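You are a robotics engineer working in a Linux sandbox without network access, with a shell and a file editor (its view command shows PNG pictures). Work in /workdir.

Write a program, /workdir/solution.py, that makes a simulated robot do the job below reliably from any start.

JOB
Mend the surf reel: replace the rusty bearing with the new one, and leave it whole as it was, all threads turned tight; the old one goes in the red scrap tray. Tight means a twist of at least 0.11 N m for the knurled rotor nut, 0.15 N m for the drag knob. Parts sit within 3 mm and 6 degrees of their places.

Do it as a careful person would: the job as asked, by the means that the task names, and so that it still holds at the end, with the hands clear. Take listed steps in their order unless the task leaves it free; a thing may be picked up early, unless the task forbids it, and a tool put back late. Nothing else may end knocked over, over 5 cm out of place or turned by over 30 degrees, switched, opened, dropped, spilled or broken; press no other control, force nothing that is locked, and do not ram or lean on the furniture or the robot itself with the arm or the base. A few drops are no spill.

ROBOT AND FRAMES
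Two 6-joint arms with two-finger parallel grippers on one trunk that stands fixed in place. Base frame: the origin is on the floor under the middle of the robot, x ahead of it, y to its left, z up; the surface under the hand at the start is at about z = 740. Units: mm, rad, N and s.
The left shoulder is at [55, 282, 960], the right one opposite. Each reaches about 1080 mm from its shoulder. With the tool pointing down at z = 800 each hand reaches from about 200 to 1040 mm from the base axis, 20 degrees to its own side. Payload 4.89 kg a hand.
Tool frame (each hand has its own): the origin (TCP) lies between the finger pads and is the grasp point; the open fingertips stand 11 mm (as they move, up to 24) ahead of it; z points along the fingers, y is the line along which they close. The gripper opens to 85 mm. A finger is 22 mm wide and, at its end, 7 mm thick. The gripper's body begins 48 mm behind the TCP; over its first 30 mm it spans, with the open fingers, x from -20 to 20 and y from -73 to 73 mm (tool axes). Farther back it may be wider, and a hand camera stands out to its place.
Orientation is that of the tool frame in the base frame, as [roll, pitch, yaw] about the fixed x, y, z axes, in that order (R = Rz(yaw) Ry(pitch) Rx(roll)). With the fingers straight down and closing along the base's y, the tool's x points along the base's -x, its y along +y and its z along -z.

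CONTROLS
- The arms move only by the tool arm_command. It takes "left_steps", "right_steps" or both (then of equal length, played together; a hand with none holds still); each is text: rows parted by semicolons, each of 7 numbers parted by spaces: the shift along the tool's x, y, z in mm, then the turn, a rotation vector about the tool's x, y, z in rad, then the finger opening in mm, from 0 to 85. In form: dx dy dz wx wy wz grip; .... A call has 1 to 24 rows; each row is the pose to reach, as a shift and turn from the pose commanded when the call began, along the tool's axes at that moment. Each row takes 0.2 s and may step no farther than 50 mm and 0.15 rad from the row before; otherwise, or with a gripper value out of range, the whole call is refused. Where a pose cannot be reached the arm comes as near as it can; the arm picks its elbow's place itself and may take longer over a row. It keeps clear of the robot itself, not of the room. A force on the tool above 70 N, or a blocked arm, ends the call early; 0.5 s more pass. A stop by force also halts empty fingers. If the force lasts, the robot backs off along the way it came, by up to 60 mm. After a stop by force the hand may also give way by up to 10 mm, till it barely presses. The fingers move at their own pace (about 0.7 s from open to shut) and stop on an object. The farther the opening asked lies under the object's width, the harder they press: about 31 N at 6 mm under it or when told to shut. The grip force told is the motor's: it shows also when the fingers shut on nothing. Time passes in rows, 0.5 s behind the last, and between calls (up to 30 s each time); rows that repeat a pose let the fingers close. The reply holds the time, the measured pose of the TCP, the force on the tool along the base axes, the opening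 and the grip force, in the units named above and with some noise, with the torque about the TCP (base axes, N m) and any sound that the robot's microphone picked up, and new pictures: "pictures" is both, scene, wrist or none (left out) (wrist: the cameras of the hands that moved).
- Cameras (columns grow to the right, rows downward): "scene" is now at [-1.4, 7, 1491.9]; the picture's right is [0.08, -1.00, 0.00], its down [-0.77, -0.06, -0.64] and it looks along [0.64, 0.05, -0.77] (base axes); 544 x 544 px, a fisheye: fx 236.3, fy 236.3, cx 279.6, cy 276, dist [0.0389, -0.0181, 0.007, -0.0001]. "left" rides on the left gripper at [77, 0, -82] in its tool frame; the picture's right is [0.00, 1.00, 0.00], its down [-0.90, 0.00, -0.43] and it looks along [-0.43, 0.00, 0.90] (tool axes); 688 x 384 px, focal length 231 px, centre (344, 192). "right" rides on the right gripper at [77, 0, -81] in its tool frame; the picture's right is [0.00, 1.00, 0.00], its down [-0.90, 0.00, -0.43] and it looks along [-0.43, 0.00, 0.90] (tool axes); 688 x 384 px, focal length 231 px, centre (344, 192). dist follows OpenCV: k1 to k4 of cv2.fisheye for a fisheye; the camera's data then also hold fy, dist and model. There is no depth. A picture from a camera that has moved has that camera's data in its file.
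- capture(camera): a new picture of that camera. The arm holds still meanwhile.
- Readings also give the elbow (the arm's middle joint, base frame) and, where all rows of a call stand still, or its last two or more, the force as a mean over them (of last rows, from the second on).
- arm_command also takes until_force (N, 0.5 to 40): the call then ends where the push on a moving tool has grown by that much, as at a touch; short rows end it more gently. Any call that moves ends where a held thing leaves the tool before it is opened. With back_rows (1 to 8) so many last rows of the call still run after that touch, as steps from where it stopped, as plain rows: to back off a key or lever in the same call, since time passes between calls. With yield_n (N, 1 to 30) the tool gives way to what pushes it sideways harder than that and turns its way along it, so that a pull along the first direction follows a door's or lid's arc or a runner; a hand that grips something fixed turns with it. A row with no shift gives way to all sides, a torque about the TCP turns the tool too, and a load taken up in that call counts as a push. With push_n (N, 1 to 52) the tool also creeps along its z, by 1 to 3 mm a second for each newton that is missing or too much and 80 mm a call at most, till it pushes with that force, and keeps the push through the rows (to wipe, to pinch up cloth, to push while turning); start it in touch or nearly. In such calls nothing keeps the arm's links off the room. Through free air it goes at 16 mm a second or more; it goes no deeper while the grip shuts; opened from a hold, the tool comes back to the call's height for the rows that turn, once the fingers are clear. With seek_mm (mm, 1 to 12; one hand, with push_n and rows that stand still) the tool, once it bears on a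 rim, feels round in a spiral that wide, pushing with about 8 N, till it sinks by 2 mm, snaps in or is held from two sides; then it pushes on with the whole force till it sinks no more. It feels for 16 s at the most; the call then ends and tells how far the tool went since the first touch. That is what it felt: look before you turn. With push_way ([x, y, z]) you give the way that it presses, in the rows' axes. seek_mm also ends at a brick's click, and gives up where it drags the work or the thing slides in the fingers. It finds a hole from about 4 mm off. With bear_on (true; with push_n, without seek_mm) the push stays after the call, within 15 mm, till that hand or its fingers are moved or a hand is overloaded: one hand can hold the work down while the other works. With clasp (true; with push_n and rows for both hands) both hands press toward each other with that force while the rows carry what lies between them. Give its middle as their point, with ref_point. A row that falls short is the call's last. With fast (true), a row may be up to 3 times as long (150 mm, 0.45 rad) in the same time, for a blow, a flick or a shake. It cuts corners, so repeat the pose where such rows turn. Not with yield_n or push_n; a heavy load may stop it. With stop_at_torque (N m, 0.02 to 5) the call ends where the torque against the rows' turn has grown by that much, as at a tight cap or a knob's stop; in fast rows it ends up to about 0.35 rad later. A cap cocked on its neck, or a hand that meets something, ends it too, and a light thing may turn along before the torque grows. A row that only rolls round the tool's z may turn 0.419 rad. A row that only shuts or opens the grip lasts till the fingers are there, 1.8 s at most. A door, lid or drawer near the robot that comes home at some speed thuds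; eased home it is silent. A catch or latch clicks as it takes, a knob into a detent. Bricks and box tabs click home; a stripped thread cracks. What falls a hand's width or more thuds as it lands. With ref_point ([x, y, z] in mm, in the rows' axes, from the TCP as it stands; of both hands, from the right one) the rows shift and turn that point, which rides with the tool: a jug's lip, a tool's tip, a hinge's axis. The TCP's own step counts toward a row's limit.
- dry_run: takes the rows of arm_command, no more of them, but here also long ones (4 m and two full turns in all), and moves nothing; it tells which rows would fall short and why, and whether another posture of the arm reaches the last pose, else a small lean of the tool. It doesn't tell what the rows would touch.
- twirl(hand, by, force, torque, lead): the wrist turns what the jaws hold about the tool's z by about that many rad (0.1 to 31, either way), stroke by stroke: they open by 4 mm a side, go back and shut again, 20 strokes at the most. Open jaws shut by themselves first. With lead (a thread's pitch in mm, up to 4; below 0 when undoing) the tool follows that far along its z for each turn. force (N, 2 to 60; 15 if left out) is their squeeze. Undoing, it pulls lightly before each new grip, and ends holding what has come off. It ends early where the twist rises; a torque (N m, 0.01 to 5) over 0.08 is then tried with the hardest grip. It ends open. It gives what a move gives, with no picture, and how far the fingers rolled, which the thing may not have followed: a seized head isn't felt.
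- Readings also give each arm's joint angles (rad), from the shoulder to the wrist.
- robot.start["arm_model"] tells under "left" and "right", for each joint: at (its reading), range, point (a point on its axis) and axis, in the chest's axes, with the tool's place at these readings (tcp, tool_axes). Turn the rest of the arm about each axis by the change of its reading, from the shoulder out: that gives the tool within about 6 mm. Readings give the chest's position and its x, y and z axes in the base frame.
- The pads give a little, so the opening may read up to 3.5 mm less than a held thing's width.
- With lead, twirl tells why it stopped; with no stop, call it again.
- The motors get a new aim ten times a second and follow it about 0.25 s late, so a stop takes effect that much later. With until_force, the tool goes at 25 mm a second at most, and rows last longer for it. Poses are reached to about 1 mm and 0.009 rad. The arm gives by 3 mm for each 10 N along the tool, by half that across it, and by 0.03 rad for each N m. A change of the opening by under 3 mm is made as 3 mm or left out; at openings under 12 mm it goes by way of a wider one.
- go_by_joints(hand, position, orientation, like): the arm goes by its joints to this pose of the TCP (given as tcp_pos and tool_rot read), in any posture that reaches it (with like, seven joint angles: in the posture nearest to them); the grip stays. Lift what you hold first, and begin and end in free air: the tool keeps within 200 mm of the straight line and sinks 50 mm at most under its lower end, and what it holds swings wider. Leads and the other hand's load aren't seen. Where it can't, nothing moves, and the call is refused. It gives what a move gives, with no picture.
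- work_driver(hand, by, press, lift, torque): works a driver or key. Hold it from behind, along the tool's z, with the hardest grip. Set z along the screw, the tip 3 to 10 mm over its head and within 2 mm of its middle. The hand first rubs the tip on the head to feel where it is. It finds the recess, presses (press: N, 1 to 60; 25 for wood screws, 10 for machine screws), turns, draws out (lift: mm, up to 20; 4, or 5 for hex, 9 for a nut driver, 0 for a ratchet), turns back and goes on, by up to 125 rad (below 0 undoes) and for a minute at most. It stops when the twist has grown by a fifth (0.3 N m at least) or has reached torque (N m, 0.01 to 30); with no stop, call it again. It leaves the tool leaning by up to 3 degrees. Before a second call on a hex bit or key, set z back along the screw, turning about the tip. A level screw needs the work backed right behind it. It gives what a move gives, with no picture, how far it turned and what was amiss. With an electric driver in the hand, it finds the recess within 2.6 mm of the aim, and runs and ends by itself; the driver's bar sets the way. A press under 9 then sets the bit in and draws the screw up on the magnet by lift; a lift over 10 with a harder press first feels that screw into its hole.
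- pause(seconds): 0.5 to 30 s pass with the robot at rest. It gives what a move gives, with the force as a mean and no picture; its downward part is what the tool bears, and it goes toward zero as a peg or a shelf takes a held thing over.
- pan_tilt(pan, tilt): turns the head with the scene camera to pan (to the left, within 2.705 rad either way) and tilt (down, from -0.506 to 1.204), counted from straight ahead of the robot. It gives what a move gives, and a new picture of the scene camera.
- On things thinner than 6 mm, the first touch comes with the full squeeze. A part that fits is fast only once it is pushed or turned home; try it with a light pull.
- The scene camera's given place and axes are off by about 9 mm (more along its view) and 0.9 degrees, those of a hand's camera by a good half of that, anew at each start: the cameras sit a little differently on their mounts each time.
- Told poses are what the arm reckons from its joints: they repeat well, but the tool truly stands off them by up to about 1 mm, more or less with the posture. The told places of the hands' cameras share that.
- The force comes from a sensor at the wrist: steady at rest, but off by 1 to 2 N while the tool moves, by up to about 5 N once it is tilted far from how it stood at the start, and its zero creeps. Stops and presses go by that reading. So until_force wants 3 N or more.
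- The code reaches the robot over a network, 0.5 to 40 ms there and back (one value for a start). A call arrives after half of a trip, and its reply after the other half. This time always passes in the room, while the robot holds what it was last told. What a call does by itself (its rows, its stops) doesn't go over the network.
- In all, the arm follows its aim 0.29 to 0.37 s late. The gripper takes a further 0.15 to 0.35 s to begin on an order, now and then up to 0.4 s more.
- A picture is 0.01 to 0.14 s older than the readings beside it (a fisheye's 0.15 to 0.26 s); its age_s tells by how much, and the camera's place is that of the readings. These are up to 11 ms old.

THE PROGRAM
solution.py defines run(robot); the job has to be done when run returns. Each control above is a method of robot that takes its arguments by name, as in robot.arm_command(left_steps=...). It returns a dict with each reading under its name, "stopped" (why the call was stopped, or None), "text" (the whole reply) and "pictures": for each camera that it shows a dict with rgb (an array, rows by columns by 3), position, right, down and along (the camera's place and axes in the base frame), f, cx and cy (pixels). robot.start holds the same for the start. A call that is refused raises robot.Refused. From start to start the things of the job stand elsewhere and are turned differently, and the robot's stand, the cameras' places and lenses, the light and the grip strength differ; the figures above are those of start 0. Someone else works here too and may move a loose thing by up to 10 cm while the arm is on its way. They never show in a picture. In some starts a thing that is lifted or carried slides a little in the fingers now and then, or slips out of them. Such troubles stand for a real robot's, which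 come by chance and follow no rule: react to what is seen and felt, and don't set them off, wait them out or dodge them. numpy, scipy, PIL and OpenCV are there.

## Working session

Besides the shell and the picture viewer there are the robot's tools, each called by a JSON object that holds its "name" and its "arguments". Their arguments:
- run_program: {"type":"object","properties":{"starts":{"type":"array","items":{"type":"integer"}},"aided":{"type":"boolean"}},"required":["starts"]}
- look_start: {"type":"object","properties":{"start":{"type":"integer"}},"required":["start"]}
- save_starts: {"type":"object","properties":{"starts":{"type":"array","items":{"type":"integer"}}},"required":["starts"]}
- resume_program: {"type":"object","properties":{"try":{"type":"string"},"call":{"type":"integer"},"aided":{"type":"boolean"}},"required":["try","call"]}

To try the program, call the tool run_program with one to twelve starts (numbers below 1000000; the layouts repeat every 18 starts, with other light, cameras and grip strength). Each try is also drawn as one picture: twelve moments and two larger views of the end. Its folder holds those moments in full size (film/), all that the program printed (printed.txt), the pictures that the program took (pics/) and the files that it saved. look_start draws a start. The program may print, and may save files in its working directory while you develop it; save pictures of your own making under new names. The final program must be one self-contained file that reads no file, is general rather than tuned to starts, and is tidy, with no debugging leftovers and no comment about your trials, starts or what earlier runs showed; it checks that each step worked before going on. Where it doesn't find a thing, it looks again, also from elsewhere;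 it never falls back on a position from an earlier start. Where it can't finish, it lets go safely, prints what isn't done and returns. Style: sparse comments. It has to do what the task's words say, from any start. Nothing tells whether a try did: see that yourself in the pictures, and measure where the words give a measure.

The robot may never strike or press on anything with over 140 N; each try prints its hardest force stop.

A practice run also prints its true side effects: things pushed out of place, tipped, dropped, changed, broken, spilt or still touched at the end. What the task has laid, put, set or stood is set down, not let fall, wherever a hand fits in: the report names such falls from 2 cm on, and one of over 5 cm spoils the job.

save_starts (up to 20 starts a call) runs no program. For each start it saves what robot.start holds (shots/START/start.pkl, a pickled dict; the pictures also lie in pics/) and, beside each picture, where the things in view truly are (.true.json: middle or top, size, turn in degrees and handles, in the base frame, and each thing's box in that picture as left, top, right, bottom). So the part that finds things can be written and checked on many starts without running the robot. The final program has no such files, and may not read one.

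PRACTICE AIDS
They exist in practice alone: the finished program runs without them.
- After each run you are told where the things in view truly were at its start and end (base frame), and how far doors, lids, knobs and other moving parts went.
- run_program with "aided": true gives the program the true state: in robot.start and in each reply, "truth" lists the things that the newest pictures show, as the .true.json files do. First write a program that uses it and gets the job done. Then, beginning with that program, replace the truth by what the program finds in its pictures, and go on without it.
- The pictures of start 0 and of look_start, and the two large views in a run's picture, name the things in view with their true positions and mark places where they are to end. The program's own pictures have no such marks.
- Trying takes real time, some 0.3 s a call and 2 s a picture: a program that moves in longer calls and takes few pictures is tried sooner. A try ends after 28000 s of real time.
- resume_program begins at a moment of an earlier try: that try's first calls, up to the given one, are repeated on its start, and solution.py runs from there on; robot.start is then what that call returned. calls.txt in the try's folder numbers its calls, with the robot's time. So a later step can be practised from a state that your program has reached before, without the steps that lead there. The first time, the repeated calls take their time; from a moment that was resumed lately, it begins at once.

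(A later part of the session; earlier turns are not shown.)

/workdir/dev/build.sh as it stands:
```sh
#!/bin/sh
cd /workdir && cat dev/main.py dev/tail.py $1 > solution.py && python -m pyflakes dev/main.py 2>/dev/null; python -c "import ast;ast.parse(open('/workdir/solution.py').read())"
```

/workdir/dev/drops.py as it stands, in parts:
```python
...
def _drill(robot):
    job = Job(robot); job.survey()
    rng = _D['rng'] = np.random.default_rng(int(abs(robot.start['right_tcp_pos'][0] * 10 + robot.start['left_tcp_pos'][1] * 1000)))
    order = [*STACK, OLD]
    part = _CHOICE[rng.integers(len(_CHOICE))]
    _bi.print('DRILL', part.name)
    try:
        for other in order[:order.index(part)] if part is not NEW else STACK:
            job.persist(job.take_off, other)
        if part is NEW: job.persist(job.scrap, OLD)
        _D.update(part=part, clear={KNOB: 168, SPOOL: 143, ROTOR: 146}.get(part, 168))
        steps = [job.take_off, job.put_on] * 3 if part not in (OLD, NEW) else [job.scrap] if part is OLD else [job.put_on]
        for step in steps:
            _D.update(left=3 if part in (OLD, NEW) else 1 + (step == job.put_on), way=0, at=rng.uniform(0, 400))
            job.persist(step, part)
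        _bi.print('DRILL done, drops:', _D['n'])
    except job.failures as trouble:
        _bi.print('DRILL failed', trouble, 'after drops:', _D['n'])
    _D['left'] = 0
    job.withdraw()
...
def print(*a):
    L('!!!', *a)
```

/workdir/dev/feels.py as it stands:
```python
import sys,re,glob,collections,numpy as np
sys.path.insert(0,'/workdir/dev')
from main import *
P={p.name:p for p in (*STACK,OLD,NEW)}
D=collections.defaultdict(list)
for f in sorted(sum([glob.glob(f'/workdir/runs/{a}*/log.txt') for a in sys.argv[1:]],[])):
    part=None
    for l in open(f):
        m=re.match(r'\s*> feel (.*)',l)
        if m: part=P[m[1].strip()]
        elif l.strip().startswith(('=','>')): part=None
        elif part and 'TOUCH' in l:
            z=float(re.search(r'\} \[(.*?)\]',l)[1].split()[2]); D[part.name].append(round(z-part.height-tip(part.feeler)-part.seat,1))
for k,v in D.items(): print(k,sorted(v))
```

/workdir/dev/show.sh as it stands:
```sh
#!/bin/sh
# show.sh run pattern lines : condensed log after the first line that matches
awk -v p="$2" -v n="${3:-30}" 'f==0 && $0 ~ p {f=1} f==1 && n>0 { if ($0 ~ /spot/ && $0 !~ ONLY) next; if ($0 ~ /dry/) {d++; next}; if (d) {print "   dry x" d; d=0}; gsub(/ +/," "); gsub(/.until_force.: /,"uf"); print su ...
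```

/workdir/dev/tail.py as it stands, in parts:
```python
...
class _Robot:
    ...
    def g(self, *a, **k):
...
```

```bash
cd /workdir && python dev/feels.py 036 | sed 's/np.float64(\([^)]*\))/\1/g' && python - <<'E'
import re,glob
for f in sorted(glob.glob('/workdir/runs/036_*/log.txt')):
    part=None; T={}; fmax=0
    for l in open(f):
        m=re.match(r'\s*> screw (.*)',l)
        if m: part=m[1].strip(); T[part]=[]
        elif l.strip().startswith('>'): part=None
        m=re.search(r'F \[(.*?)\] T(\S+)',l)
        if m:
            fmax=max(fmax,sum(float(x)**2 for x in m[1].split(','))**.5)
            if part: T[part].append(float(m[2]))
    print(f.split('/')[-2],{k:v[-7:] for k,v in T.items()},'Fmax %.0f'%fmax)
E
```

```text
new bearing [-2.3, -2.2, 0.0, 0.0, 0.0, 0.1, 0.1, 0.1, 0.2, 0.2, 0.3, 0.3, 0.4, 0.5]
rotor [0.5, 0.8, 0.8, 0.9, 0.9, 0.9, 1.0, 1.0, 1.0, 1.0, 1.1, 1.1]
rotor nut [0.1, 0.1, 0.2, 0.2, 0.2, 0.3, 0.3, 0.4, 0.4, 0.5, 0.6, 0.6]
click ratchet [-0.1, -0.1, -0.1, 0.0, 0.0, 0.0, 0.1, 0.1, 0.2, 0.3, 0.4, 0.4]
spacer [-0.1, 0.0, 0.0, 0.0, 0.0, 0.0, 0.1, 0.1, 0.1, 0.2, 0.3, 0.3]
spool [0.1, 0.3, 0.3, 0.4, 0.4, 0.4, 0.5, 0.5, 0.5, 0.5, 0.6, 0.7]
drag knob [-0.1, -0.1, 0.0, 0.0, 0.1, 0.2, 0.2, 0.3, 0.3, 0.3, 0.3, 0.4]
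036_start201 {'rotor nut': [0.04, 0.11, 0.17, 0.19, 0.2, 0.0, 0.01], 'drag knob': [0.15, 0.15, 0.18, 0.19, 0.31, 0.02, 0.0]} Fmax 34
036_start202 {'rotor nut': [-0.02, 0.13, 0.15, 0.17, 0.17, -0.02, -0.04], 'drag knob': [-0.01, 0.19, 0.2, 0.21, 0.24, -0.01, -0.03]} Fmax 34
036_start203 {'rotor nut': [0.01, 0.09, 0.14, 0.19, 0.2, 0.01, 0.03], 'drag knob': [0.14, 0.15, 0.15, 0.24, 0.24, 0.0, 0.0]} Fmax 34
036_start204 {'rotor nut': [-0.03, 0.14, 0.14, 0.16, 0.19, 0.0, -0.03], 'drag knob': [0.16, 0.12, 0.19, 0.15, 0.22, -0.01, 0.01]} Fmax 38
036_start205 {'rotor nut': [-0.02, 0.04, 0.1, 0.15, 0.17, -0.01, -0.04], 'drag knob': [0.11, 0.18, 0.14, 0.16, 0.18, -0.04, -0.05]} Fmax 36
036_start206 {'rotor nut': [0.01, 0.13, 0.1, 0.18, 0.18, 0.01, 0.0], 'drag knob': [0.2, 0.21, 0.16, 0.2, 0.18, 0.02, 0.01]} Fmax 34
036_start207 {'rotor nut': [-0.01, 0.1, 0.12, 0.15, 0.19, -0.01, -0.01], 'drag knob': [0.14, 0.18, 0.13, 0.17, 0.19, 0.01, -0.01]} Fmax 34
036_start208 {'rotor nut': [0.13, 0.1, 0.12, 0.15, 0.2, 0.0, -0.01], 'drag knob': [0.02, 0.19, 0.2, 0.18, 0.2, -0.01, -0.01]} Fmax 34
036_start209 {'rotor nut': [-0.02, 0.09, 0.11, 0.15, 0.18, 0.0, -0.01], 'drag knob': [0.01, 0.18, 0.19, 0.18, 0.23, 0.01, 0.01]} Fmax 33
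036_start210 {'rotor nut': [-0.03, 0.12, 0.15, 0.19, 0.18, 0.0, -0.03], 'drag knob': [0.15, 0.13, 0.19, 0.22, 0.25, 0.0, -0.01]} Fmax 33
036_start211 {'rotor nut': [0.03, 0.17, 0.17, 0.23, 0.2, 0.02, 0.02], 'drag knob': [0.02, 0.14, 0.15, 0.22, 0.22, 0.02, 0.01]} Fmax 35
036_start212 {'rotor nut': [-0.01, 0.1, 0.14, 0.16, 0.19, -0.01, -0.01], 'drag knob': [0.0, 0.11, 0.21, 0.16, 0.2, -0.01, -0.01]} Fmax 35
```

```bash
cd /workdir && for r in 202 205 206 208 209; do echo == $r; grep -B4 -A0 '!!! .*:' runs/036_start$r/log.txt | sed 's/  */ /g' | cut -c1-140; grep -A60 '!!! .*:' runs/036_start$r/log.txt | grep 'spot.*True' | head -3 | sed 's/  */ /g' | cut -c1-130; done
```

```text
== 202
 #374 t715 n22 g32 {'until_force': 7} [ 120.15 -209.77 27.42] j-0.18 F [-0.1, 0.4, -0.7] T-0.01 w 32.4 
 #375 t716 n2 g32 {'until_force': 7} [ 120.15 -209.77 25.32] j-0.18 F [-0.4, 0.9, 0.0] T-0.01 w 32.4 
 #376 t717 n2 g8 [ 120.15 -209.77 25.32] j-0.18 F [-0.45, 0.74, 0.02] T-0.01 w 18.4 
 #377 t719 n6 g8 [ 120.05 -209.47 81.72] j-0.18 F [-0.4, 1.0, -0.9] T-0.03 w 8.5 LOST 
 !!! spacer: it slipped out of the fingers
 spot 10 pic [17] scrap tray True ([ 29.02 158.85] yaw 149 tilt 0 m0.71 s0.88) 
 spot 11 pic [17] drag knob True ([ 58.3 -149.52] yaw 128 tilt 0 m0.55 s1.00) 
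 spot 12 pic [17] spool True ([ -30.67 -179.66] yaw 0 tilt 0 m0.41 s1.00) 
== 205
 #353 t677 n3 g38 [ -30.75 -104.76 109.52] j1.05 F [-0.3, -1.3, -0.3] T-0.02 w 38.1 
 #354 t682 n22 g38 {'until_force': 7} [ -30.05 -105.16 27.22] j1.06 F [-0.6, -1.2, 0.3] T0.00 w 38.1 
 #355 t683 n2 g38 {'until_force': 7} [ -30.25 -105.16 25.12] j1.06 F [-0.4, -1.0, -0.2] T0.00 w 38.1 
 #356 t685 n2 g14 [ -30.25 -105.16 25.12] j1.06 F [-0.23, -1.05, -0.17] T-0.01 w 14.0 
 !!! click ratchet: the fingers did not close on it
 spot 9 pic [16] scrap tray True ([ 48.28 142.54] yaw 93 tilt 0 m0.78 s0.89) 
 spot 10 pic [16] drag knob True ([ 45.53 -119.57] yaw 136 tilt 0 m0.66 s1.00) 
 spot 11 pic [16] spool True ([ -15.33 -195.34] yaw 0 tilt 0 m0.38 s1.00) 
== 206
 #233 t456 n22 g41 {'until_force': 7} [-77.79 61.3 28.02] j0.60 F [0.1, 0.4, 0.4] T0.01 w 41.3 
 #234 t457 n2 g41 {'until_force': 7} [-77.39 61.3 25.82] j0.60 F [-0.1, 0.3, 0.3] T0.00 w 41.3 
 #235 t458 n2 g17 [-77.49 61.3 25.92] j0.60 F [-0.09, 0.37, 0.39] T0.00 w 26.9 
 #236 t460 n4 g17 [-77.39 61.1 51.52] j0.60 F [0.0, 0.8, -0.1] T-0.02 w 17.3 LOST 
 !!! new bearing: it slipped out of the fingers
--
 #271 t522 n22 g41 {'until_force': 7} [-78.19 58.8 25.82] j0.61 F [0.1, 0.5, -0.1] T0.00 w 41.3 
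 #272 t523 n1 g41 {'until_force': 7} [-78.09 58.8 25.92] j0.61 F [0.16, 0.33, 0.16] T0.00 w 41.3 
 #273 t525 n2 g17 [-78.09 58.8 25.92] j0.61 F [0.1, 0.37, 0.19] T0.01 w 26.9 
 #274 t526 n3 g17 [-77.99 58.8 50.22] j0.61 F [-0.2, 0.3, 0.2] T-0.01 w 17.3 LOST 
 !!! new bearing: it slipped out of the fingers
 spot 6 pic [13] scrap tray True ([ 19.99 202.77] yaw -6 tilt 0 m0.78 s0.89) 
 spot 7 pic [13] drag knob True ([ 43.35 -121.2 ] yaw 107 tilt 0 m0.50 s1.00) 
 spot 8 pic [13] spool True ([ -14.69 -197.52] yaw 0 tilt 0 m0.43 s1.00) 
== 208
 #167 t329 n6 g14 {'until_force': 6} [ -0.18 -0.66 163.02] j0.00 F [-0.1, -0.2, -0.6] T0.00 w 24.4 
 #168 t331 n6 g14 [ -0.28 -0.66 214.52] j0.00 F [-0.3, -0.4, -1.1] T0.00 w 24.4 
 > bring
 #170 t333 n7 g14 [ 75.82 -194.86 214.22] j-0.02 F [-0.3, -0.1, -0.1] T0.01 w 13.6 LOST thud
 !!! rotor nut: it slipped out of the fingers
 spot 2 pic [9] scrap tray True ([ 2.75 176.45] yaw 34 tilt 0 m0.78 s1.00) 
 spot 3 pic [9] new bearing True ([-96.87 49.5 ] yaw 0 tilt 0 m0.53 s1.00) 
 spot 4 pic [9] drag knob True ([ 47.67 -118.88] yaw 113 tilt 0 m0.55 s1.00) 
== 209
 #376 t741 n2 g32 [ 105.34 -163.8 109.22] j-0.11 F [-0.18, -0.28, -0.14] T0.02 w 31.6 
 #377 t746 n22 g32 {'until_force': 7} [ 105.24 -164. 27.82] j-0.11 F [-0.9, -0.8, 0.3] T0.02 w 31.6 
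 #378 t747 n2 g32 {'until_force': 7} [ 105.04 -164.1 25.72] j-0.11 F [-0.5, -0.9, 0.3] T0.02 w 31.6 
 #379 t748 n2 g8 [ 105.04 -164.1 25.72] j-0.11 F [-0.44, -0.8, 0.15] T0.02 w 7.2 
 !!! spacer: the fingers did not close on it
 spot 10 pic [17] scrap tray True ([-73.49 156.42] yaw 60 tilt 0 m0.70 s0.90) 
 spot 11 pic [17] drag knob True ([ 46.21 -119.64] yaw 124 tilt 0 m0.56 s1.00) 
 spot 12 pic [17] spool True ([ -14.01 -194.57] yaw 0 tilt 0 m0.52 s1.00) 
```

View /workdir/runs/036_start206/film.png

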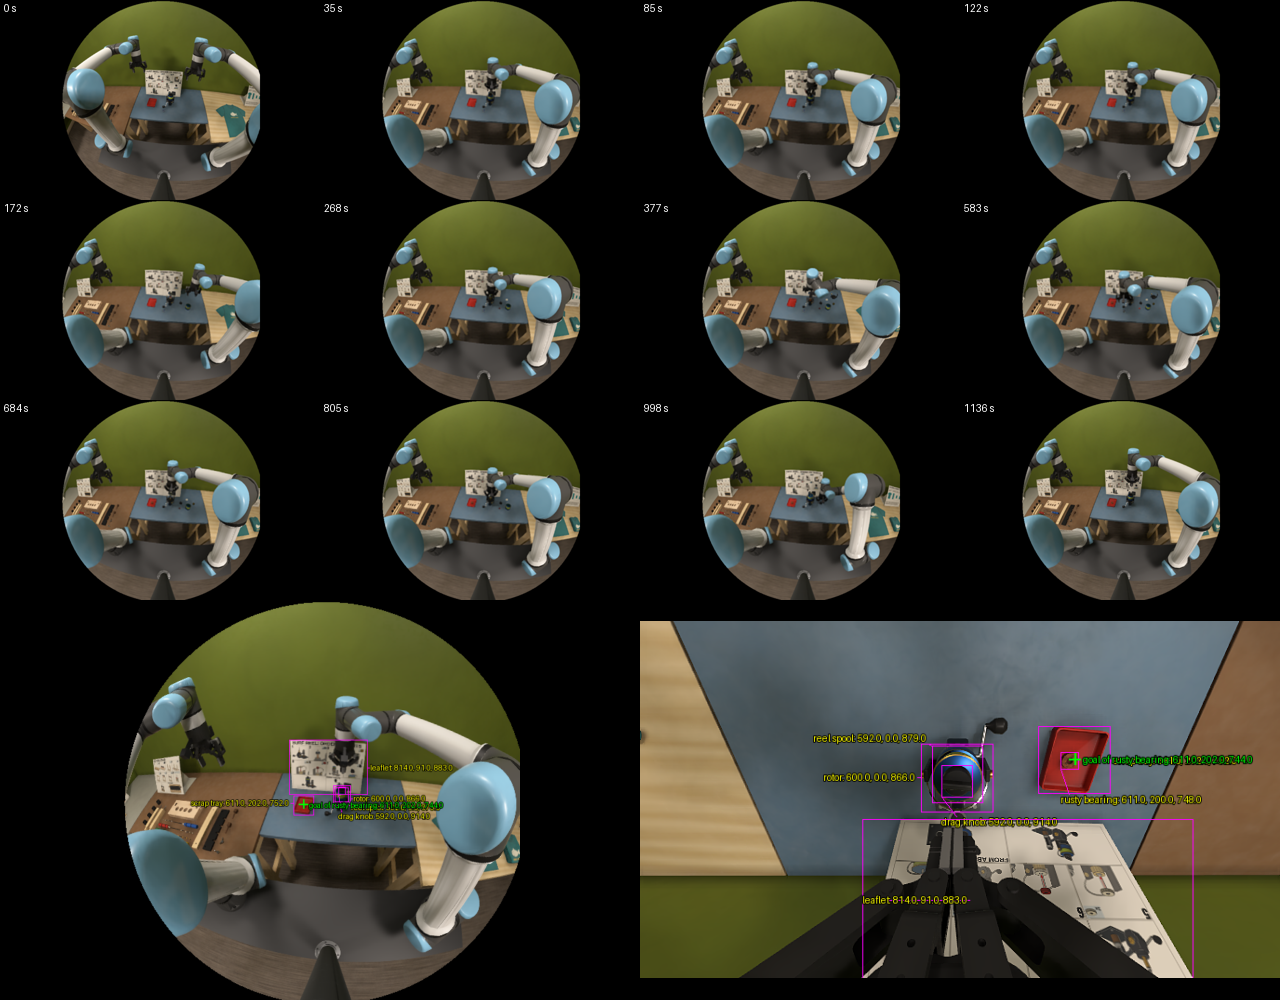

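```bash
cd /workdir && python - <<'E'
import re,glob,numpy as np
rest=[]
for f in sorted(glob.glob('/workdir/runs/036_*/log.txt')):
    part=None; T={}
    for l in open(f):
        m=re.match(r'\s*> screw (.*)',l)
        if m: part=m[1].strip(); T[part]=[]
        elif l.strip().startswith('>'): part=None
        m=re.search(r' n(\d+) g(\d+) .* j(\S+) F \[(.*?)\] T(\S+) w (\S+) ?(\S*)',l)
        if m and part: T[part].append((int(m[2]),float(m[3]),float(m[5]),m[7]))
    for k,v in T.items():
        if k!='drag knob': continue
        i=max(n for n,x in enumerate(v) if x[3]=='TORQ')
        idle=[x[2] for x in v if x[0]>40]; rest+=list(np.array(idle)-np.mean(idle))
        print(f.split('/')[-2][-3:],'stop %.2f'%(v[i][2]-np.mean(idle)),'then',[round(float(x[2]-np.mean(idle)),2) for x in v[i+1:] if x[0]<40][1:])
print('noise',np.std(rest))
E
sh dev/show.sh 036_start207 'screw drag knob$' 400 xxx | grep -A200 '> screw drag' | grep -B2 -A16 TORQ | tail -22 | cut -c1-130
```

```text
201 stop -0.31 then [0.14, 0.14, 0.17, 0.18, 0.3]
202 stop -0.40 then [0.2, 0.21, 0.22, 0.25]
203 stop -0.20 then [0.13, 0.14, 0.14, 0.23, 0.23]
204 stop -0.33 then [0.16, 0.12, 0.19, 0.15, 0.22]
205 stop -0.25 then [0.13, 0.15, 0.14, 0.21, 0.17, 0.19, 0.21]
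206 stop -0.22 then [0.19, 0.2, 0.15, 0.19, 0.17]
207 stop -0.21 then [0.14, 0.15, 0.19, 0.14, 0.18, 0.2]
208 stop -0.39 then [0.19, 0.2, 0.18, 0.2]
209 stop -0.47 then [0.17, 0.18, 0.17, 0.22]
210 stop -0.19 then [0.17, 0.15, 0.13, 0.19, 0.22, 0.25]
211 stop -0.21 then [0.12, 0.13, 0.2, 0.2]
212 stop -0.48 then [0.12, 0.22, 0.17, 0.21]
noise 0.009224973978618009
```

```bash
cd /workdir && awk '/> screw drag knob/{f=1} f' runs/036_start207/log.txt | sed 's/  */ /g' | head -44 | tail -26 | cut -c1-150; echo; awk '/> unscrew drag knob/{f=1} f' runs/036_start207/log.txt | sed 's/  */ /g' | head -8 | cut -c1-150
```

```text
 #451 t882 n1 g44 [ 0.45 0.2 190.02] j2.85 F [-0.3, 0.1, 0.5] T-0.02 w 43.7 
 #452 t885 n16 g44 [ 0.45 0.3 189.22] j-2.85 F [-0.33, 0.2, 0.14] T-0.02 w 43.7 
 #453 t887 n2 g21 [ 0.45 -0.8 189.32] j-2.85 F [-0.21, -1.68, 0.72] T-0.02 w 31.2 
 #454 t892 n14 g21 {'stop_at_torque': 0.08} [ 0.45 -0.8 188.42] j2.85 F [-0.6, -2.6, 0.3] T0.00 w 31.5 
 #455 t893 n2 g44 [ 0.15 0.2 188.62] j2.85 F [-0.18, -0.53, 0.27] T-0.02 w 44.5 
 #456 t894 n1 g44 [ 0.15 0.2 188.52] j2.85 F [-0.3, 0.1, 0.0] T-0.02 w 44.5 
 #457 t898 n16 g44 [ 0.35 0.3 188.72] j-2.85 F [-0.35, 0.36, 0.59] T-0.03 w 44.5 
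 #458 t899 n2 g21 [ 0.75 -0.6 189.12] j-2.85 F [-0.09, -1.85, 0.93] T-0.03 w 31.9 
 #459 t907 n23 g21 {'stop_at_torque': 0.08} [ 0.45 -1. 188.42] j0.36 F [-0.6, -4.0, 2.9] T0.01 w 31.9 
 #460 t909 n2 g44 [ 0.45 -1.1 188.42] j0.37 F [-0.16, -0.11, 0.68] T-0.01 w 44.1 
 #461 t910 n1 g44 [ 0.25 -0.2 188.52] j0.37 F [-0.3, 0.2, 0.6] T-0.01 w 44.1 
 #462 t912 n10 g44 [ 0.25 -0.2 188.12] j-2.85 F [-0.26, 0.22, 0.45] T0.00 w 44.1 
 #463 t914 n2 g21 [ 0.25 -0.6 188.42] j-2.84 F [-0.39, -1.55, 0.85] T0.00 w 31.9 
 #464 t920 n23 g21 {'stop_at_torque': 0.08} [ 0.55 -0.8 187.92] j0.36 F [-0.7, -3.8, 2.5] T0.04 w 31.9 
 #465 t922 n2 g44 [ 0.55 -0.8 187.92] j0.36 F [-0.32, 0.15, 0.52] T0.01 w 44.1 
 #466 t923 n1 g44 [ 0.55 0.1 187.92] j0.37 F [-0.3, 0.0, 0.1] T0.00 w 44.1 
 #467 t926 n10 g44 [ 0.55 0.1 187.62] j-2.84 F [-0.24, 0.22, 0.36] T0.00 w 44.1 
 #468 t928 n2 g21 [ 0.85 -0.5 187.72] j-2.84 F [-0.07, -1.56, 0.83] T0.00 w 31.5 
 #469 t934 n23 g21 {'stop_at_torque': 0.08} [ 0.35 -0.7 187.22] j0.37 F [0.1, -3.3, 3.3] T0.03 w 31.5 
 #470 t936 n2 g44 [ 0.35 -0.7 187.22] j0.37 F [-0.02, 0.07, 0.52] T0.00 w 43.7 
 #471 t937 n1 g44 [ 0.15 0. 187.32] j0.37 F [0.3, -0.1, 0.2] T0.00 w 43.7 
 #472 t939 n10 g44 [ 0.45 0.1 187.12] j-2.85 F [0.07, 0.19, 0.61] T-0.01 w 43.7 
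 #473 t941 n2 g21 [ 0.55 -0.8 187.32] j-2.85 F [-0.18, -2.08, 0.94] T-0.01 w 31.5 
 #474 t944 n23 g21 {'stop_at_torque': 0.08} [ 0.45 -0.7 187.02] j-1.41 F [0.1, 0.5, 0.3] T-0.22 w 31.5 TORQ 
 #475 t946 n2 g44 [ 0.45 -0.7 187.02] j-1.42 F [-0.02, 0.18, 0.22] T0.00 w 44.5 
 #476 t947 n1 g44 [ 0.25 0.4 187.02] j-1.41 F [-0.4, 0.3, 0.1] T-0.01 w 44.5 

 > unscrew drag knob
 #34 t43 n2 g44 [ -0.35 -0.7 186.32] j0.40 F [-0.14, -0.15, 0.48] T0.01 w 44.1 
 #35 t44 n1 g44 [ -0.45 0.1 186.32] j0.40 F [0.3, 0.2, 0.6] T0.02 w 44.1 
 #36 t46 n8 g44 [ -0.25 0. 186.32] j2.85 F [-0.02, 0.15, 0.2] T0.02 w 44.1 
 #37 t48 n2 g21 [ 0.15 -0.9 186.62] j2.85 F [1.09, -1.24, 0.48] T0.00 w 31.5 
 #38 t52 n18 g21 [ 0.45 -0.9 187.72] j-2.85 F [4.16, -1.87, -4.35] T-0.01 w 31.5 
 #39 t54 n2 g44 [ 0.45 -1. 187.72] j-2.85 F [0.1, 0.22, -0.31] T0.00 w 43.7 
 #40 t55 n1 g44 [ -0.65 -0.1 187.52] j-2.85 F [-0.2, 0.5, -0.2] T0.00 w 43.7 
```

```bash
cd /workdir && grep -il crack runs/03*/log.txt runs/03*/calls.txt | head -3; for p in "205 ratchet" "209 spacer" "202 spacer" "208 nut" "206 new.bearing"; do set -- $p; echo == $1; grep -E "spot .*$2 True|!!! .*:" runs/036_start$1/log.txt | sed 's/  */ /g' | cut -c1-120 | tail -9; done; grep -A9 '> pick new' runs/036_start206/log.txt | grep -E 'g17' | sed 's/  */ /g' | cut -c1-110; echo; grep -h -A9 '> pick new' runs/036_start2{01,03,04,05,07}/log.txt | grep -E 'n2 g17' | sed 's/  */ /g' | cut -c1-110
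```

```text
== 205
 spot 8 pic [15] click ratchet True ([ -30.25 -104.98] yaw 0 tilt 0 m0.68 s1.00) 
 !!! click ratchet: the fingers did not close on it
 spot 13 pic [16] click ratchet True ([-59.15 -15.24] yaw 0 tilt 0 m0.75 s1.00) 
 spot 15 pic [17, 18, 19] click ratchet True ([-57.65 -15.97] yaw 0 tilt 0 m0.62 s1.00) 
 spot 16 pic [20, 21, 22] click ratchet True ([ -29.36 -105.11] yaw 0 tilt 0 m0.66 s1.00) 
== 209
 spot 9 pic [16] spacer True ([ 105. -163.95] yaw 0 tilt 0 m0.83 s1.00) 
 !!! spacer: the fingers did not close on it
 spot 13 pic [17] spacer True ([ 125.3 -217.25] yaw 0 tilt 0 m0.80 s1.00) 
 spot 15 pic [18, 19, 20] spacer True ([ 126.02 -217.2 ] yaw 0 tilt 0 m0.76 s1.00) 
== 202
 spot 9 pic [16] spacer True ([ 120.16 -209.91] yaw 0 tilt 0 m0.87 s1.00) 
 !!! spacer: it slipped out of the fingers
 spot 18 pic [18] spacer True ([ 120.74 -210.7 ] yaw 0 tilt 0 m0.73 s1.00) 
 spot 19 pic [19, 20, 21] spacer True ([ 121.67 -211.44] yaw 0 tilt 0 m0.76 s1.00) 
== 208
 !!! rotor nut: it slipped out of the fingers
 spot 14 pic [10] rotor nut True ([ 73.93 -194.61] yaw 0 tilt 0 m0.46 s1.00) 
 spot 15 pic [11, 12, 13] rotor nut True ([ 71.82 -194.41] yaw 154 tilt 90 m0.59 s1.00) ([ 274.55 -205.7 ] yaw 0 tilt 0 
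 spot 21 pic [19, 20, 21] rotor nut True ([ 71.7 -194.69] yaw 154 tilt 90 m0.61 s1.00) ([ 271.2 -205.61] yaw 0 tilt 0 m0
 spot 22 pic [22, 23, 24] rotor nut True ([ 76.28 -195.12] yaw 0 tilt 0 m0.60 s1.00) ([ 271.88 -205.61] yaw 0 tilt 0 m0.
== 206
 spot 1 pic [1] new bearing True ([-78.31 61.88] yaw 0 tilt 0 m0.44 s1.00) 
 spot 5 pic [12] new bearing True ([-77.53 61.33] yaw 0 tilt 0 m0.39 s1.00) 
 !!! new bearing: it slipped out of the fingers
 spot 22 pic [14] new bearing True ([ 15.66 -26.2 ] yaw 0 tilt 0 m0.36 s0.64) ([ 265.22 -171.52] yaw 45 tilt 90 m0.15 s0
 spot 23 pic [15, 16, 17] new bearing True ([-78.04 58.81] yaw 0 tilt 0 m0.45 s1.00) 
 !!! new bearing: it slipped out of the fingers
 spot 40 pic [19] new bearing True ([ 15.87 -26.13] yaw 0 tilt 0 m0.39 s0.64) ([ 270.16 -170.86] yaw 0 tilt 0 m0.08 s0.6
 spot 41 pic [20, 21, 22] new bearing True ([-78.73 54.88] yaw 0 tilt 0 m0.47 s1.00) 
 #235 t458 n2 g17 [-77.49 61.3 25.92] j0.60 F [-0.09, 0.37, 0.39] T0.00 w 26.9 
 #236 t460 n4 g17 [-77.39 61.1 51.52] j0.60 F [0.0, 0.8, -0.1] T-0.02 w 17.3 LOST 
 #273 t525 n2 g17 [-78.09 58.8 25.92] j0.61 F [0.1, 0.37, 0.19] T0.01 w 26.9 
 #274 t526 n3 g17 [-77.99 58.8 50.22] j0.61 F [-0.2, 0.3, 0.2] T-0.01 w 17.3 LOST 
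 #313 t594 n2 g17 [-79.09 55.4 25.72] j0.60 F [0.13, 0.04, 0.25] T0.01 w 26.9 
 #314 t595 n3 g17 [-79.09 54.9 49.92] j0.60 F [0.4, 0.2, -0.7] T0.00 w 26.9 
 #316 t597 n6 g17 [-78.79 55.3 207.82] j0.60 F [0.0, 0.6, -0.5] T-0.01 w 26.9 

 #235 t465 n2 g17 [ 5.74 296.12 25.82] j0.62 F [0.04, -0.12, 0.03] T0.01 w 27.5 
 #232 t446 n2 g17 [-138.41 132.53 25.92] j0.58 F [-0.23, 0.02, 0.3] T0.02 w 27.9 
 #231 t454 n2 g17 [-114.56 59.1 25.82] j0.50 F [-0.43, 0.25, -0.57] T0.03 w 27.5 
 #233 t443 n2 g17 [-73.35 195.84 26.52] j0.65 F [0.12, -0.88, 0.3] T-0.01 w 27.7 
 #233 t455 n2 g17 [-53.85 104.5 26.02] j1.78 F [-0.04, -0.47, 0.01] T0.00 w 28.1 
```

```bash
cd /workdir && cp dev/main.py dev/main_036.py && sed -i "s/robot.start\['left_tcp_pos'\]\[1\] \* 1000)))/robot.start['left_tcp_pos'][1] * 1000)) + 7)/; s/^_CHOICE = .*/_CHOICE = KNOB, SPACER, RATCHET, NUT, NUT, ROTOR, ROTOR, NEW/" dev/drops.py && grep -n 'default_rng\|^_CHOICE' dev/drops.py | cut -c1-170 && sh dev/build.sh dev/drops.py
```

```text
36:    rng = _D['rng'] = np.random.default_rng(int(abs(robot.start['right_tcp_pos'][0] * 10 + robot.start['left_tcp_pos'][1] * 1000)) + 7)
55:_CHOICE = KNOB, SPACER, RATCHET, NUT, NUT, ROTOR, ROTOR, NEW
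```

{"name": "run_program", "arguments": {"starts": [1,2,4,5,7,8,10,11,12,14], "aided": true}}

```text
start 1: the program ran to its end; ended at 2550 s after 1435 calls; force stops 0; side effects: none; picture: runs/037_start1/film.png
truly, at the start (base frame, mm): new bearing middle [516.0, -63.0, 744.0], turned -121.0 degrees; rotor middle [600.0, -100.0, 866.0], turned -90.0 degrees; reel spool middle [592.0, -100.0, 879.0], turned -90.0 degrees; drag knob middle [592.0, -100.0, 913.0], turned -90.0 degrees; red scrap tray top [546.0, 137.0, 744.0], turned 74.0 degrees; scrap tray middle [546.0, 137.0, 752.0], turned 74.0 degrees
truly, at the end (base frame, mm): new bearing middle [516.0, -63.0, 744.0], turned -121.0 degrees; rotor middle [600.0, -99.0, 866.0], turned -90.0 degrees; click ratchet middle [592.0, -100.0, 873.0], turned 112.0 degrees; spool spacer middle [697.0, -265.0, 743.0], turned -88.0 degrees; reel spool middle [577.0, -295.0, 762.0], turned -89.0 degrees; knurled rotor nut middle [592.0, -100.0, 862.0], turned -90.0 degrees; drag knob middle [636.0, -221.0, 752.0], turned 18.0 degrees; red scrap tray top [546.0, 137.0, 744.0], turned 74.0 degrees; leaflet middle [802.0, 24.0, 883.0], turned -87.0 degrees; scrap tray middle [546.0, 137.0, 752.0], turned 74.0 degrees
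DRILL click ratchet
DRILL done, drops: 9

start 2: the program ran to its end; ended at 425 s after 233 calls; force stops 0; side effects: none; picture: runs/037_start2/film.png
truly, at the start (base frame, mm): new bearing middle [554.0, 133.0, 744.0], turned 131.0 degrees; rotor middle [600.0, -150.0, 866.0], turned -90.0 degrees; reel spool middle [592.0, -150.0, 879.0], turned -90.0 degrees; drag knob middle [592.0, -150.0, 913.0], turned -90.0 degrees; red scrap tray top [625.0, -20.0, 744.0], turned 20.0 degrees
truly, at the end (base frame, mm): new bearing middle [554.0, 133.0, 744.0], turned 131.0 degrees; rotor middle [600.0, -149.0, 866.0], turned -90.0 degrees; click ratchet middle [562.0, -256.0, 743.0], turned -140.0 degrees; spool spacer middle [697.0, -317.0, 743.0], turned -89.0 degrees; reel spool middle [577.0, -346.0, 762.0], turned -89.0 degrees; knurled rotor nut middle [604.0, -169.0, 861.0], turned -46.0 degrees; drag knob middle [637.0, -271.0, 752.0], turned 23.0 degrees; red scrap tray top [625.0, -20.0, 744.0], turned 20.0 degrees; leaflet middle [806.0, -35.0, 883.0], turned -86.0 degrees; scrap tray middle [625.0, -20.0, 752.0], turned 20.0 degrees
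DRILL rotor nut
DRILL failed gave up on the rotor nut after drops: 1

start 4: the program ran to its end; ended at 2372 s after 1372 calls; force stops 0; side effects: sr rotor on the floor; picture: runs/037_start4/film.png
truly, at the start (base frame, mm): new bearing middle [648.0, -294.0, 744.0], turned -57.0 degrees; rotor middle [650.0, -200.0, 866.0], turned -90.0 degrees; reel spool middle [642.0, -200.0, 879.0], turned -90.0 degrees; drag knob middle [642.0, -200.0, 913.0], turned -90.0 degrees; red scrap tray top [670.0, -44.0, 744.0], turned -31.0 degrees
truly, at the end (base frame, mm): new bearing middle [648.0, -294.0, 744.0], turned -57.0 degrees; rotor middle [204.0, -299.0, 30.0], turned -36.0 degrees; click ratchet middle [687.0, -424.0, 743.0], turned -89.0 degrees; spool spacer middle [761.0, -410.0, 743.0], turned -89.0 degrees; reel spool middle [628.0, -416.0, 762.0], turned -66.0 degrees; knurled rotor nut middle [731.0, -290.0, 747.0], turned 27.0 degrees; drag knob middle [701.0, -349.0, 752.0], turned 28.0 degrees; rusty bearing middle [642.0, -200.0, 836.0], turned -90.0 degrees; red scrap tray top [670.0, -44.0, 744.0], turned -31.0 degrees; scrap tray middle [670.0, -44.0, 752.0], turned -31.0 degrees; leaflet middle [865.0, -113.0, 883.0], turned -92.0 degrees; locking peg middle [555.0, 408.0, 750.0], turned 0.0 degrees; locking peg middle [455.0, 408.0, 750.0], turned 0.0 degrees
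DRILL rotor
DRILL failed gave up on the rotor after drops: 6

start 5: the program ran to its end; ended at 992 s after 515 calls; force stops 0; side effects: sr rotor is still touched; picture: runs/037_start5/film.png
truly, at the start (base frame, mm): new bearing middle [503.0, 33.0, 744.0], turned -65.0 degrees; rotor middle [650.0, -100.0, 866.0], turned -90.0 degrees; reel spool middle [642.0, -100.0, 879.0], turned -90.0 degrees; drag knob middle [642.0, -100.0, 913.0], turned -90.0 degrees; red scrap tray top [688.0, 44.0, 744.0], turned 120.0 degrees; scrap tray middle [688.0, 44.0, 752.0], turned 120.0 degrees
truly, at the end (base frame, mm): new bearing middle [503.0, 33.0, 744.0], turned -65.0 degrees; rotor middle [736.0, -204.0, 1036.0], turned 99.0 degrees; click ratchet middle [612.0, -204.0, 743.0], turned -149.0 degrees; spool spacer middle [747.0, -264.0, 743.0], turned -88.0 degrees; reel spool middle [626.0, -294.0, 762.0], turned -89.0 degrees; knurled rotor nut middle [688.0, -369.0, 747.0], turned 20.0 degrees; drag knob middle [627.0, -242.0, 752.0], turned 61.0 degrees; rusty bearing middle [642.0, -100.0, 837.0], turned -90.0 degrees; red scrap tray top [688.0, 44.0, 744.0], turned 120.0 degrees; leaflet middle [870.0, -9.0, 883.0], turned -91.0 degrees; scrap tray middle [688.0, 44.0, 752.0], turned 120.0 degrees
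DRILL rotor
DRILL failed gave up on the rotor after drops: 3

start 7: the program ran to its end; ended at 1293 s after 784 calls; force stops 0; side effects: none; picture: runs/037_start7/film.png
truly, at the start (base frame, mm): new bearing middle [519.0, 97.0, 744.0], turned 99.0 degrees; rotor middle [600.0, -100.0, 866.0], turned -90.0 degrees; reel spool middle [592.0, -100.0, 879.0], turned -90.0 degrees; drag knob middle [592.0, -100.0, 913.0], turned -90.0 degrees; red scrap tray top [640.0, 41.0, 744.0], turned 93.0 degrees
truly, at the end (base frame, mm): new bearing middle [519.0, 97.0, 744.0], turned 99.0 degrees; rotor middle [600.0, -100.0, 866.0], turned -90.0 degrees; click ratchet middle [592.0, -99.0, 873.0], turned 118.0 degrees; spool spacer middle [696.0, -264.0, 743.0], turned -90.0 degrees; reel spool middle [577.0, -294.0, 762.0], turned -89.0 degrees; knurled rotor nut middle [592.0, -100.0, 862.0], turned -90.0 degrees; drag knob middle [638.0, -220.0, 752.0], turned 17.0 degrees; red scrap tray top [640.0, 41.0, 744.0], turned 93.0 degrees; leaflet middle [818.0, 5.0, 883.0], turned -89.0 degrees; scrap tray middle [640.0, 41.0, 752.0], turned 93.0 degrees
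DRILL click ratchet
DRILL done, drops: 9

start 8: the program ran to its end; ended at 879 s after 517 calls; force stops 0; side effects: sr click is still touched; picture: runs/037_start8/film.png
truly, at the start (base frame, mm): new bearing middle [514.0, 61.0, 744.0], turned -104.0 degrees; rotor middle [600.0, 0.0, 866.0], turned -90.0 degrees; reel spool middle [592.0, 0.0, 879.0], turned -90.0 degrees; drag knob middle [592.0, 0.0, 913.0], turned -90.0 degrees; red scrap tray top [611.0, 202.0, 744.0], turned 175.0 degrees
truly, at the end (base frame, mm): new bearing middle [514.0, 61.0, 744.0], turned -104.0 degrees; rotor middle [600.0, 0.0, 866.0], turned -90.0 degrees; spool spacer middle [697.0, -179.0, 743.0], turned -89.0 degrees; reel spool middle [577.0, -194.0, 762.0], turned -89.0 degrees; knurled rotor nut middle [592.0, 0.0, 862.0], turned -90.0 degrees; drag knob middle [636.0, -119.0, 752.0], turned 8.0 degrees; red scrap tray top [611.0, 202.0, 744.0], turned 175.0 degrees; scrap tray middle [611.0, 202.0, 752.0], turned 175.0 degrees; leaflet middle [814.0, 91.0, 883.0], turned -92.0 degrees; locking peg middle [505.0, 608.0, 750.0], turned 0.0 degrees; locking peg middle [405.0, 608.0, 750.0], turned 0.0 degrees
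DRILL click ratchet
DRILL failed gave up on the click ratchet after drops: 1

start 10: the program ran to its end; ended at 1767 s after 813 calls; force stops 0; side effects: none; picture: runs/037_start10/film.png
truly, at the start (base frame, mm): new bearing middle [495.0, -51.0, 744.0], turned 170.0 degrees; rotor middle [600.0, -100.0, 866.0], turned -90.0 degrees; reel spool middle [592.0, -100.0, 879.0], turned -90.0 degrees; drag knob middle [592.0, -100.0, 913.0], turned -90.0 degrees; red scrap tray top [594.0, 75.0, 744.0], turned -146.0 degrees; scrap tray middle [594.0, 75.0, 752.0], turned -146.0 degrees
truly, at the end (base frame, mm): new bearing middle [495.0, -51.0, 744.0], turned 170.0 degrees; rotor middle [660.0, -28.0, 768.0], turned 104.0 degrees; spool spacer middle [562.0, -206.0, 743.0], turned -123.0 degrees; reel spool middle [577.0, -295.0, 762.0], turned -90.0 degrees; drag knob middle [636.0, -221.0, 752.0], turned 18.0 degrees; rusty bearing middle [592.0, -100.0, 837.0], turned -90.0 degrees; red scrap tray top [588.0, 82.0, 744.0], turned -147.0 degrees; leaflet middle [808.0, -44.0, 883.0], turned -91.0 degrees; scrap tray middle [588.0, 82.0, 752.0], turned -147.0 degrees
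DRILL rotor
DRILL failed gave up on the rotor after drops: 6

start 11: the program ran to its end; ended at 962 s after 567 calls; force stops 0; side effects: sr click on the floor; picture: runs/037_start11/film.png
truly, at the start (base frame, mm): new bearing middle [734.0, -36.0, 744.0], turned 158.0 degrees; rotor middle [700.0, -200.0, 866.0], turned -90.0 degrees; reel spool middle [692.0, -200.0, 879.0], turned -90.0 degrees; drag knob middle [692.0, -200.0, 913.0], turned -90.0 degrees; red scrap tray top [616.0, -44.0, 744.0], turned 61.0 degrees
truly, at the end (base frame, mm): new bearing middle [734.0, -36.0, 744.0], turned 158.0 degrees; rotor middle [700.0, -200.0, 866.0], turned -90.0 degrees; spool spacer middle [798.0, -363.0, 743.0], turned -88.0 degrees; reel spool middle [678.0, -394.0, 762.0], turned -89.0 degrees; knurled rotor nut middle [692.0, -200.0, 862.0], turned -90.0 degrees; drag knob middle [736.0, -318.0, 752.0], turned 26.0 degrees; red scrap tray top [616.0, -44.0, 744.0], turned 61.0 degrees; scrap tray middle [616.0, -44.0, 752.0], turned 61.0 degrees; leaflet middle [919.0, -92.0, 883.0], turned -92.0 degrees; locking peg middle [605.0, 408.0, 750.0], turned 0.0 degrees; locking peg middle [505.0, 408.0, 750.0], turned 0.0 degrees
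DRILL click ratchet
DRILL failed gave up on the click ratchet after drops: 2

start 12: the program ran to its end; ended at 1170 s after 623 calls; force stops 0; side effects: none; picture: runs/037_start12/film.png
truly, at the start (base frame, mm): new bearing middle [537.0, 9.0, 744.0], turned -140.0 degrees; rotor middle [600.0, -100.0, 866.0], turned -90.0 degrees; reel spool middle [592.0, -100.0, 879.0], turned -90.0 degrees; drag knob middle [592.0, -100.0, 913.0], turned -90.0 degrees; red scrap tray top [492.0, 162.0, 744.0], turned -153.0 degrees; scrap tray middle [492.0, 162.0, 752.0], turned -153.0 degrees
truly, at the end (base frame, mm): new bearing middle [537.0, 9.0, 744.0], turned -140.0 degrees; rotor middle [600.0, -100.0, 866.0], turned -90.0 degrees; click ratchet middle [563.0, -207.0, 743.0], turned -128.0 degrees; spool spacer middle [712.0, -280.0, 743.0], turned -90.0 degrees; reel spool middle [577.0, -294.0, 762.0], turned -90.0 degrees; knurled rotor nut middle [595.0, -134.0, 753.0], turned -113.0 degrees; drag knob middle [638.0, -220.0, 752.0], turned 17.0 degrees; red scrap tray top [492.0, 162.0, 744.0], turned -153.0 degrees; leaflet middle [803.0, 7.0, 883.0], turned -85.0 degrees; scrap tray middle [492.0, 162.0, 752.0], turned -153.0 degrees
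DRILL rotor nut
DRILL failed gave up on the rotor nut after drops: 6

start 14: the program ran to its end; ended at 1807 s after 1516 calls; force stops 0; side effects: none; picture: runs/037_start14/film.png
truly, at the start (base frame, mm): new bearing middle [693.0, -109.0, 744.0], turned 87.0 degrees; rotor middle [650.0, -200.0, 866.0], turned -90.0 degrees; reel spool middle [642.0, -200.0, 879.0], turned -90.0 degrees; drag knob middle [642.0, -200.0, 913.0], turned -90.0 degrees; red scrap tray top [650.0, -7.0, 744.0], turned -36.0 degrees; scrap tray middle [650.0, -7.0, 752.0], turned -36.0 degrees
truly, at the end (base frame, mm): new bearing middle [693.0, -109.0, 744.0], turned 87.0 degrees; rotor middle [650.0, -200.0, 866.0], turned -90.0 degrees; click ratchet middle [755.0, -425.0, 743.0], turned -117.0 degrees; spool spacer middle [613.0, -303.0, 743.0], turned -122.0 degrees; reel spool middle [628.0, -394.0, 762.0], turned -89.0 degrees; knurled rotor nut middle [642.0, -200.0, 862.0], turned -90.0 degrees; drag knob middle [689.0, -318.0, 752.0], turned 29.0 degrees; red scrap tray top [650.0, -7.0, 744.0], turned -36.0 degrees; scrap tray middle [650.0, -7.0, 752.0], turned -36.0 degrees; leaflet middle [865.0, -104.0, 883.0], turned -92.0 degrees; locking peg middle [555.0, 408.0, 750.0], turned 0.0 degrees; locking peg middle [455.0, 408.0, 750.0], turned 0.0 degrees
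DRILL click ratchet
DRILL failed gave up on the click ratchet after drops: 3
```

```bash
cd /workdir && for s in 2 4 5 8 10 11 12 14; do echo == $s; grep '!!!' runs/037_start$s/log.txt | sed 's/  */ /g; s/\([0-9]\)\.[0-9]*/\1/g; s/ !!! //; s/call [0-9]* //' | grep -v 'slipped out' | uniq -c | sed 's/^ *1 //; s/^ *//' | cut -c1-120 | tail -7; done
```

```text
== 2
DROP 1 at [ 6 -34] foot 182 -> TRUE [ 8 -15] yaw -31 tilt 136 foot [110 145]
rotor nut: the fingers did not close on it
5 rotor nut: the fingers did not get round it
== 4
DROP 2 at [-90 -91] foot 57 -> TRUE [-79 -84] yaw -97 tilt 0 foot [ 0 74]
DROP 3 at [-88 -84] foot 194 -> TRUE [-164 -90] yaw 13 tilt 0 foot [ 0 74]
DROP 4 at [-22 -26] foot 194 -> TRUE [ -19 -192] yaw 17 tilt 90 foot [-10 77]
4 rotor: the rotor is nowhere in sight
DROP 5 at [-119 3] foot 85 -> TRUE [-136 98] yaw -3 tilt 0 foot [ 0 74]
DROP 6 at [-138 91] foot 162 -> TRUE [-437 -99] yaw -36 tilt 102 foot [-760 -659]
5 rotor: the rotor is nowhere in sight
== 5
DROP 1 at [-0 -0] foot 159 -> TRUE [ 8 -0] yaw -86 tilt 0 foot [ 89 163]
DROP 2 at [ 100 -170] foot 194 -> TRUE [ 62 -155] yaw 35 tilt 116 foot [-22 73]
rotor: the fingers did not close on it
DROP 3 at [ 59 -104] foot 57 -> TRUE [106 -86] yaw 86 tilt 116 foot [-22 73]
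rotor: the fingers did not close on it
rotor: the fingers did not get round it
rotor: the fingers did not close on it
== 8
DROP 1 at [ -9 -30] foot 182 -> 
6 click ratchet: the click ratchet is nowhere in sight
== 10
DROP 3 at [91 99] foot 136 -> TRUE [19 70] yaw -43 tilt 90 foot [-10 77]
2 rotor: the fingers did not get round it
DROP 4 at [-0 0] foot 194 -> TRUE [8 1] yaw -92 tilt 0 foot [ 89 163]
DROP 5 at [46 52] foot 194 -> TRUE [ 90 143] yaw -77 tilt 77 foot [-26 75]
2 rotor: the rotor is nowhere in sight
DROP 6 at [ 63 133] foot 104 -> TRUE [68 73] yaw 104 tilt 112 foot [-21 77]
3 rotor: the fingers did not get round it
== 11
DROP 1 at [ -9 -30] foot 182 -> TRUE [-116 82] yaw -92 tilt 0 foot [0 6]
DROP 2 at [ 0 -0] foot 182 -> TRUE [-347 604] yaw 68 tilt 90 foot [-745 -712]
6 click ratchet: the click ratchet is nowhere in sight
== 12
DROP 1 at [0 0] foot 182 -> TRUE [-0 -0] yaw 45 tilt 0 foot [120 135]
DROP 2 at [ 46 -269] foot 119 -> TRUE [ 43 -268] yaw 24 tilt 0 foot [ 0 15]
DROP 3 at [ 28 -168] foot 182 -> TRUE [ 26 -167] yaw 7 tilt 0 foot [ 0 15]
DROP 4 at [ 28 -169] foot 182 -> TRUE [-36 -79] yaw 39 tilt 90 foot [-3 28]
DROP 5 at [ -30 -105] foot 43 -> TRUE [-62 -76] yaw 38 tilt 180 foot [ 0 15]
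DROP 6 at [-21 -25] foot 182 -> TRUE [ 2 -34] yaw -113 tilt 90 foot [-4 30]
5 rotor nut: the fingers did not get round it
== 14
DROP 1 at [ 75 -139] foot 182 -> TRUE [ 105 -194] yaw 145 tilt 180 foot [0 6]
4 click ratchet: the click ratchet is nowhere in sight
DROP 2 at [ 107 -194] foot 56 -> TRUE [ 107 -226] yaw -113 tilt 0 foot [0 6]
4 click ratchet: the click ratchet is nowhere in sight
DROP 3 at [ 109 -226] foot 150 -> TRUE [ 111 -225] yaw -117 tilt 0 foot [0 6]
click ratchet: the click ratchet is nowhere in sight
```

```bash
cd /workdir && for p in "8 ratchet" "5 rotor.[TF]" "14 ratchet"; do set -- $p; echo == $1; n=$(grep -c DROP runs/037_start$1/log.txt); sh dev/show.sh 037_start$1 "DROP $n" 3000 "$2" | grep -E 'spot .*True|> (pick|bring|set_down)|!!!|^ = \[' | sed 's/\([0-9]\)\.[0-9]*\([] ]\)/\1\2/g' | head -12 | cut -c1-150; done
```

```text
== 8
 !!! DROP 1 call 121 at [ -9 -30] foot 182 -> 
 !!! click ratchet: it slipped out of the fingers
 !!! click ratchet: the click ratchet is nowhere in sight
 !!! click ratchet: the click ratchet is nowhere in sight
 !!! click ratchet: the click ratchet is nowhere in sight
 !!! click ratchet: the click ratchet is nowhere in sight
 !!! click ratchet: the click ratchet is nowhere in sight
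 !!! click ratchet: the click ratchet is nowhere in sight
== 5
 !!! DROP 3 call 350 at [ 59 -104] foot 57 -> TRUE [106 -86] yaw 86 tilt 116 foot [-22 73]
 !!! rotor: it slipped out of the fingers
 spot 44 pic [34] rotor True ([ 80 -84] yaw -3 tilt 109 m0 s0.80) TRUE [106 -86] yaw 86 tilt 116 foot [-22 73]
 spot 45 pic [35, 36, 37] rotor True ([ 81 -82] yaw -4 tilt 116 m0 s0.83) TRUE [106 -86] yaw 86 tilt 116 foot [-22 73]
 > pick rotor
 !!! rotor: the fingers did not close on it
 spot 53 pic [38] rotor True ([ 77 -93] yaw -17 tilt 85 m0 s0.87) TRUE [ 102 -105] yaw 75 tilt 90 foot [-10 77]
 spot 54 pic [39, 40, 41] rotor True ([ 79 -95] yaw -16 tilt 90 m0 s0.83) TRUE [ 102 -105] yaw 75 tilt 90 foot [-10 77]
 > pick rotor
 > bring
 = [ 84 -99 36 1 0 ]
 > set_down
== 14
 !!! DROP 3 call 1437 at [ 109 -226] foot 150 -> TRUE [ 111 -225] yaw -117 tilt 0 foot [0 6]
 !!! click ratchet: it slipped out of the fingers
 spot 835 pic [186] click ratchet True ([51 91] yaw 0 tilt 0 m0 s1.00) TRUE [ 111 -225] yaw -117 tilt 0 foot [0 6]
 !!! click ratchet: the click ratchet is nowhere in sight
```

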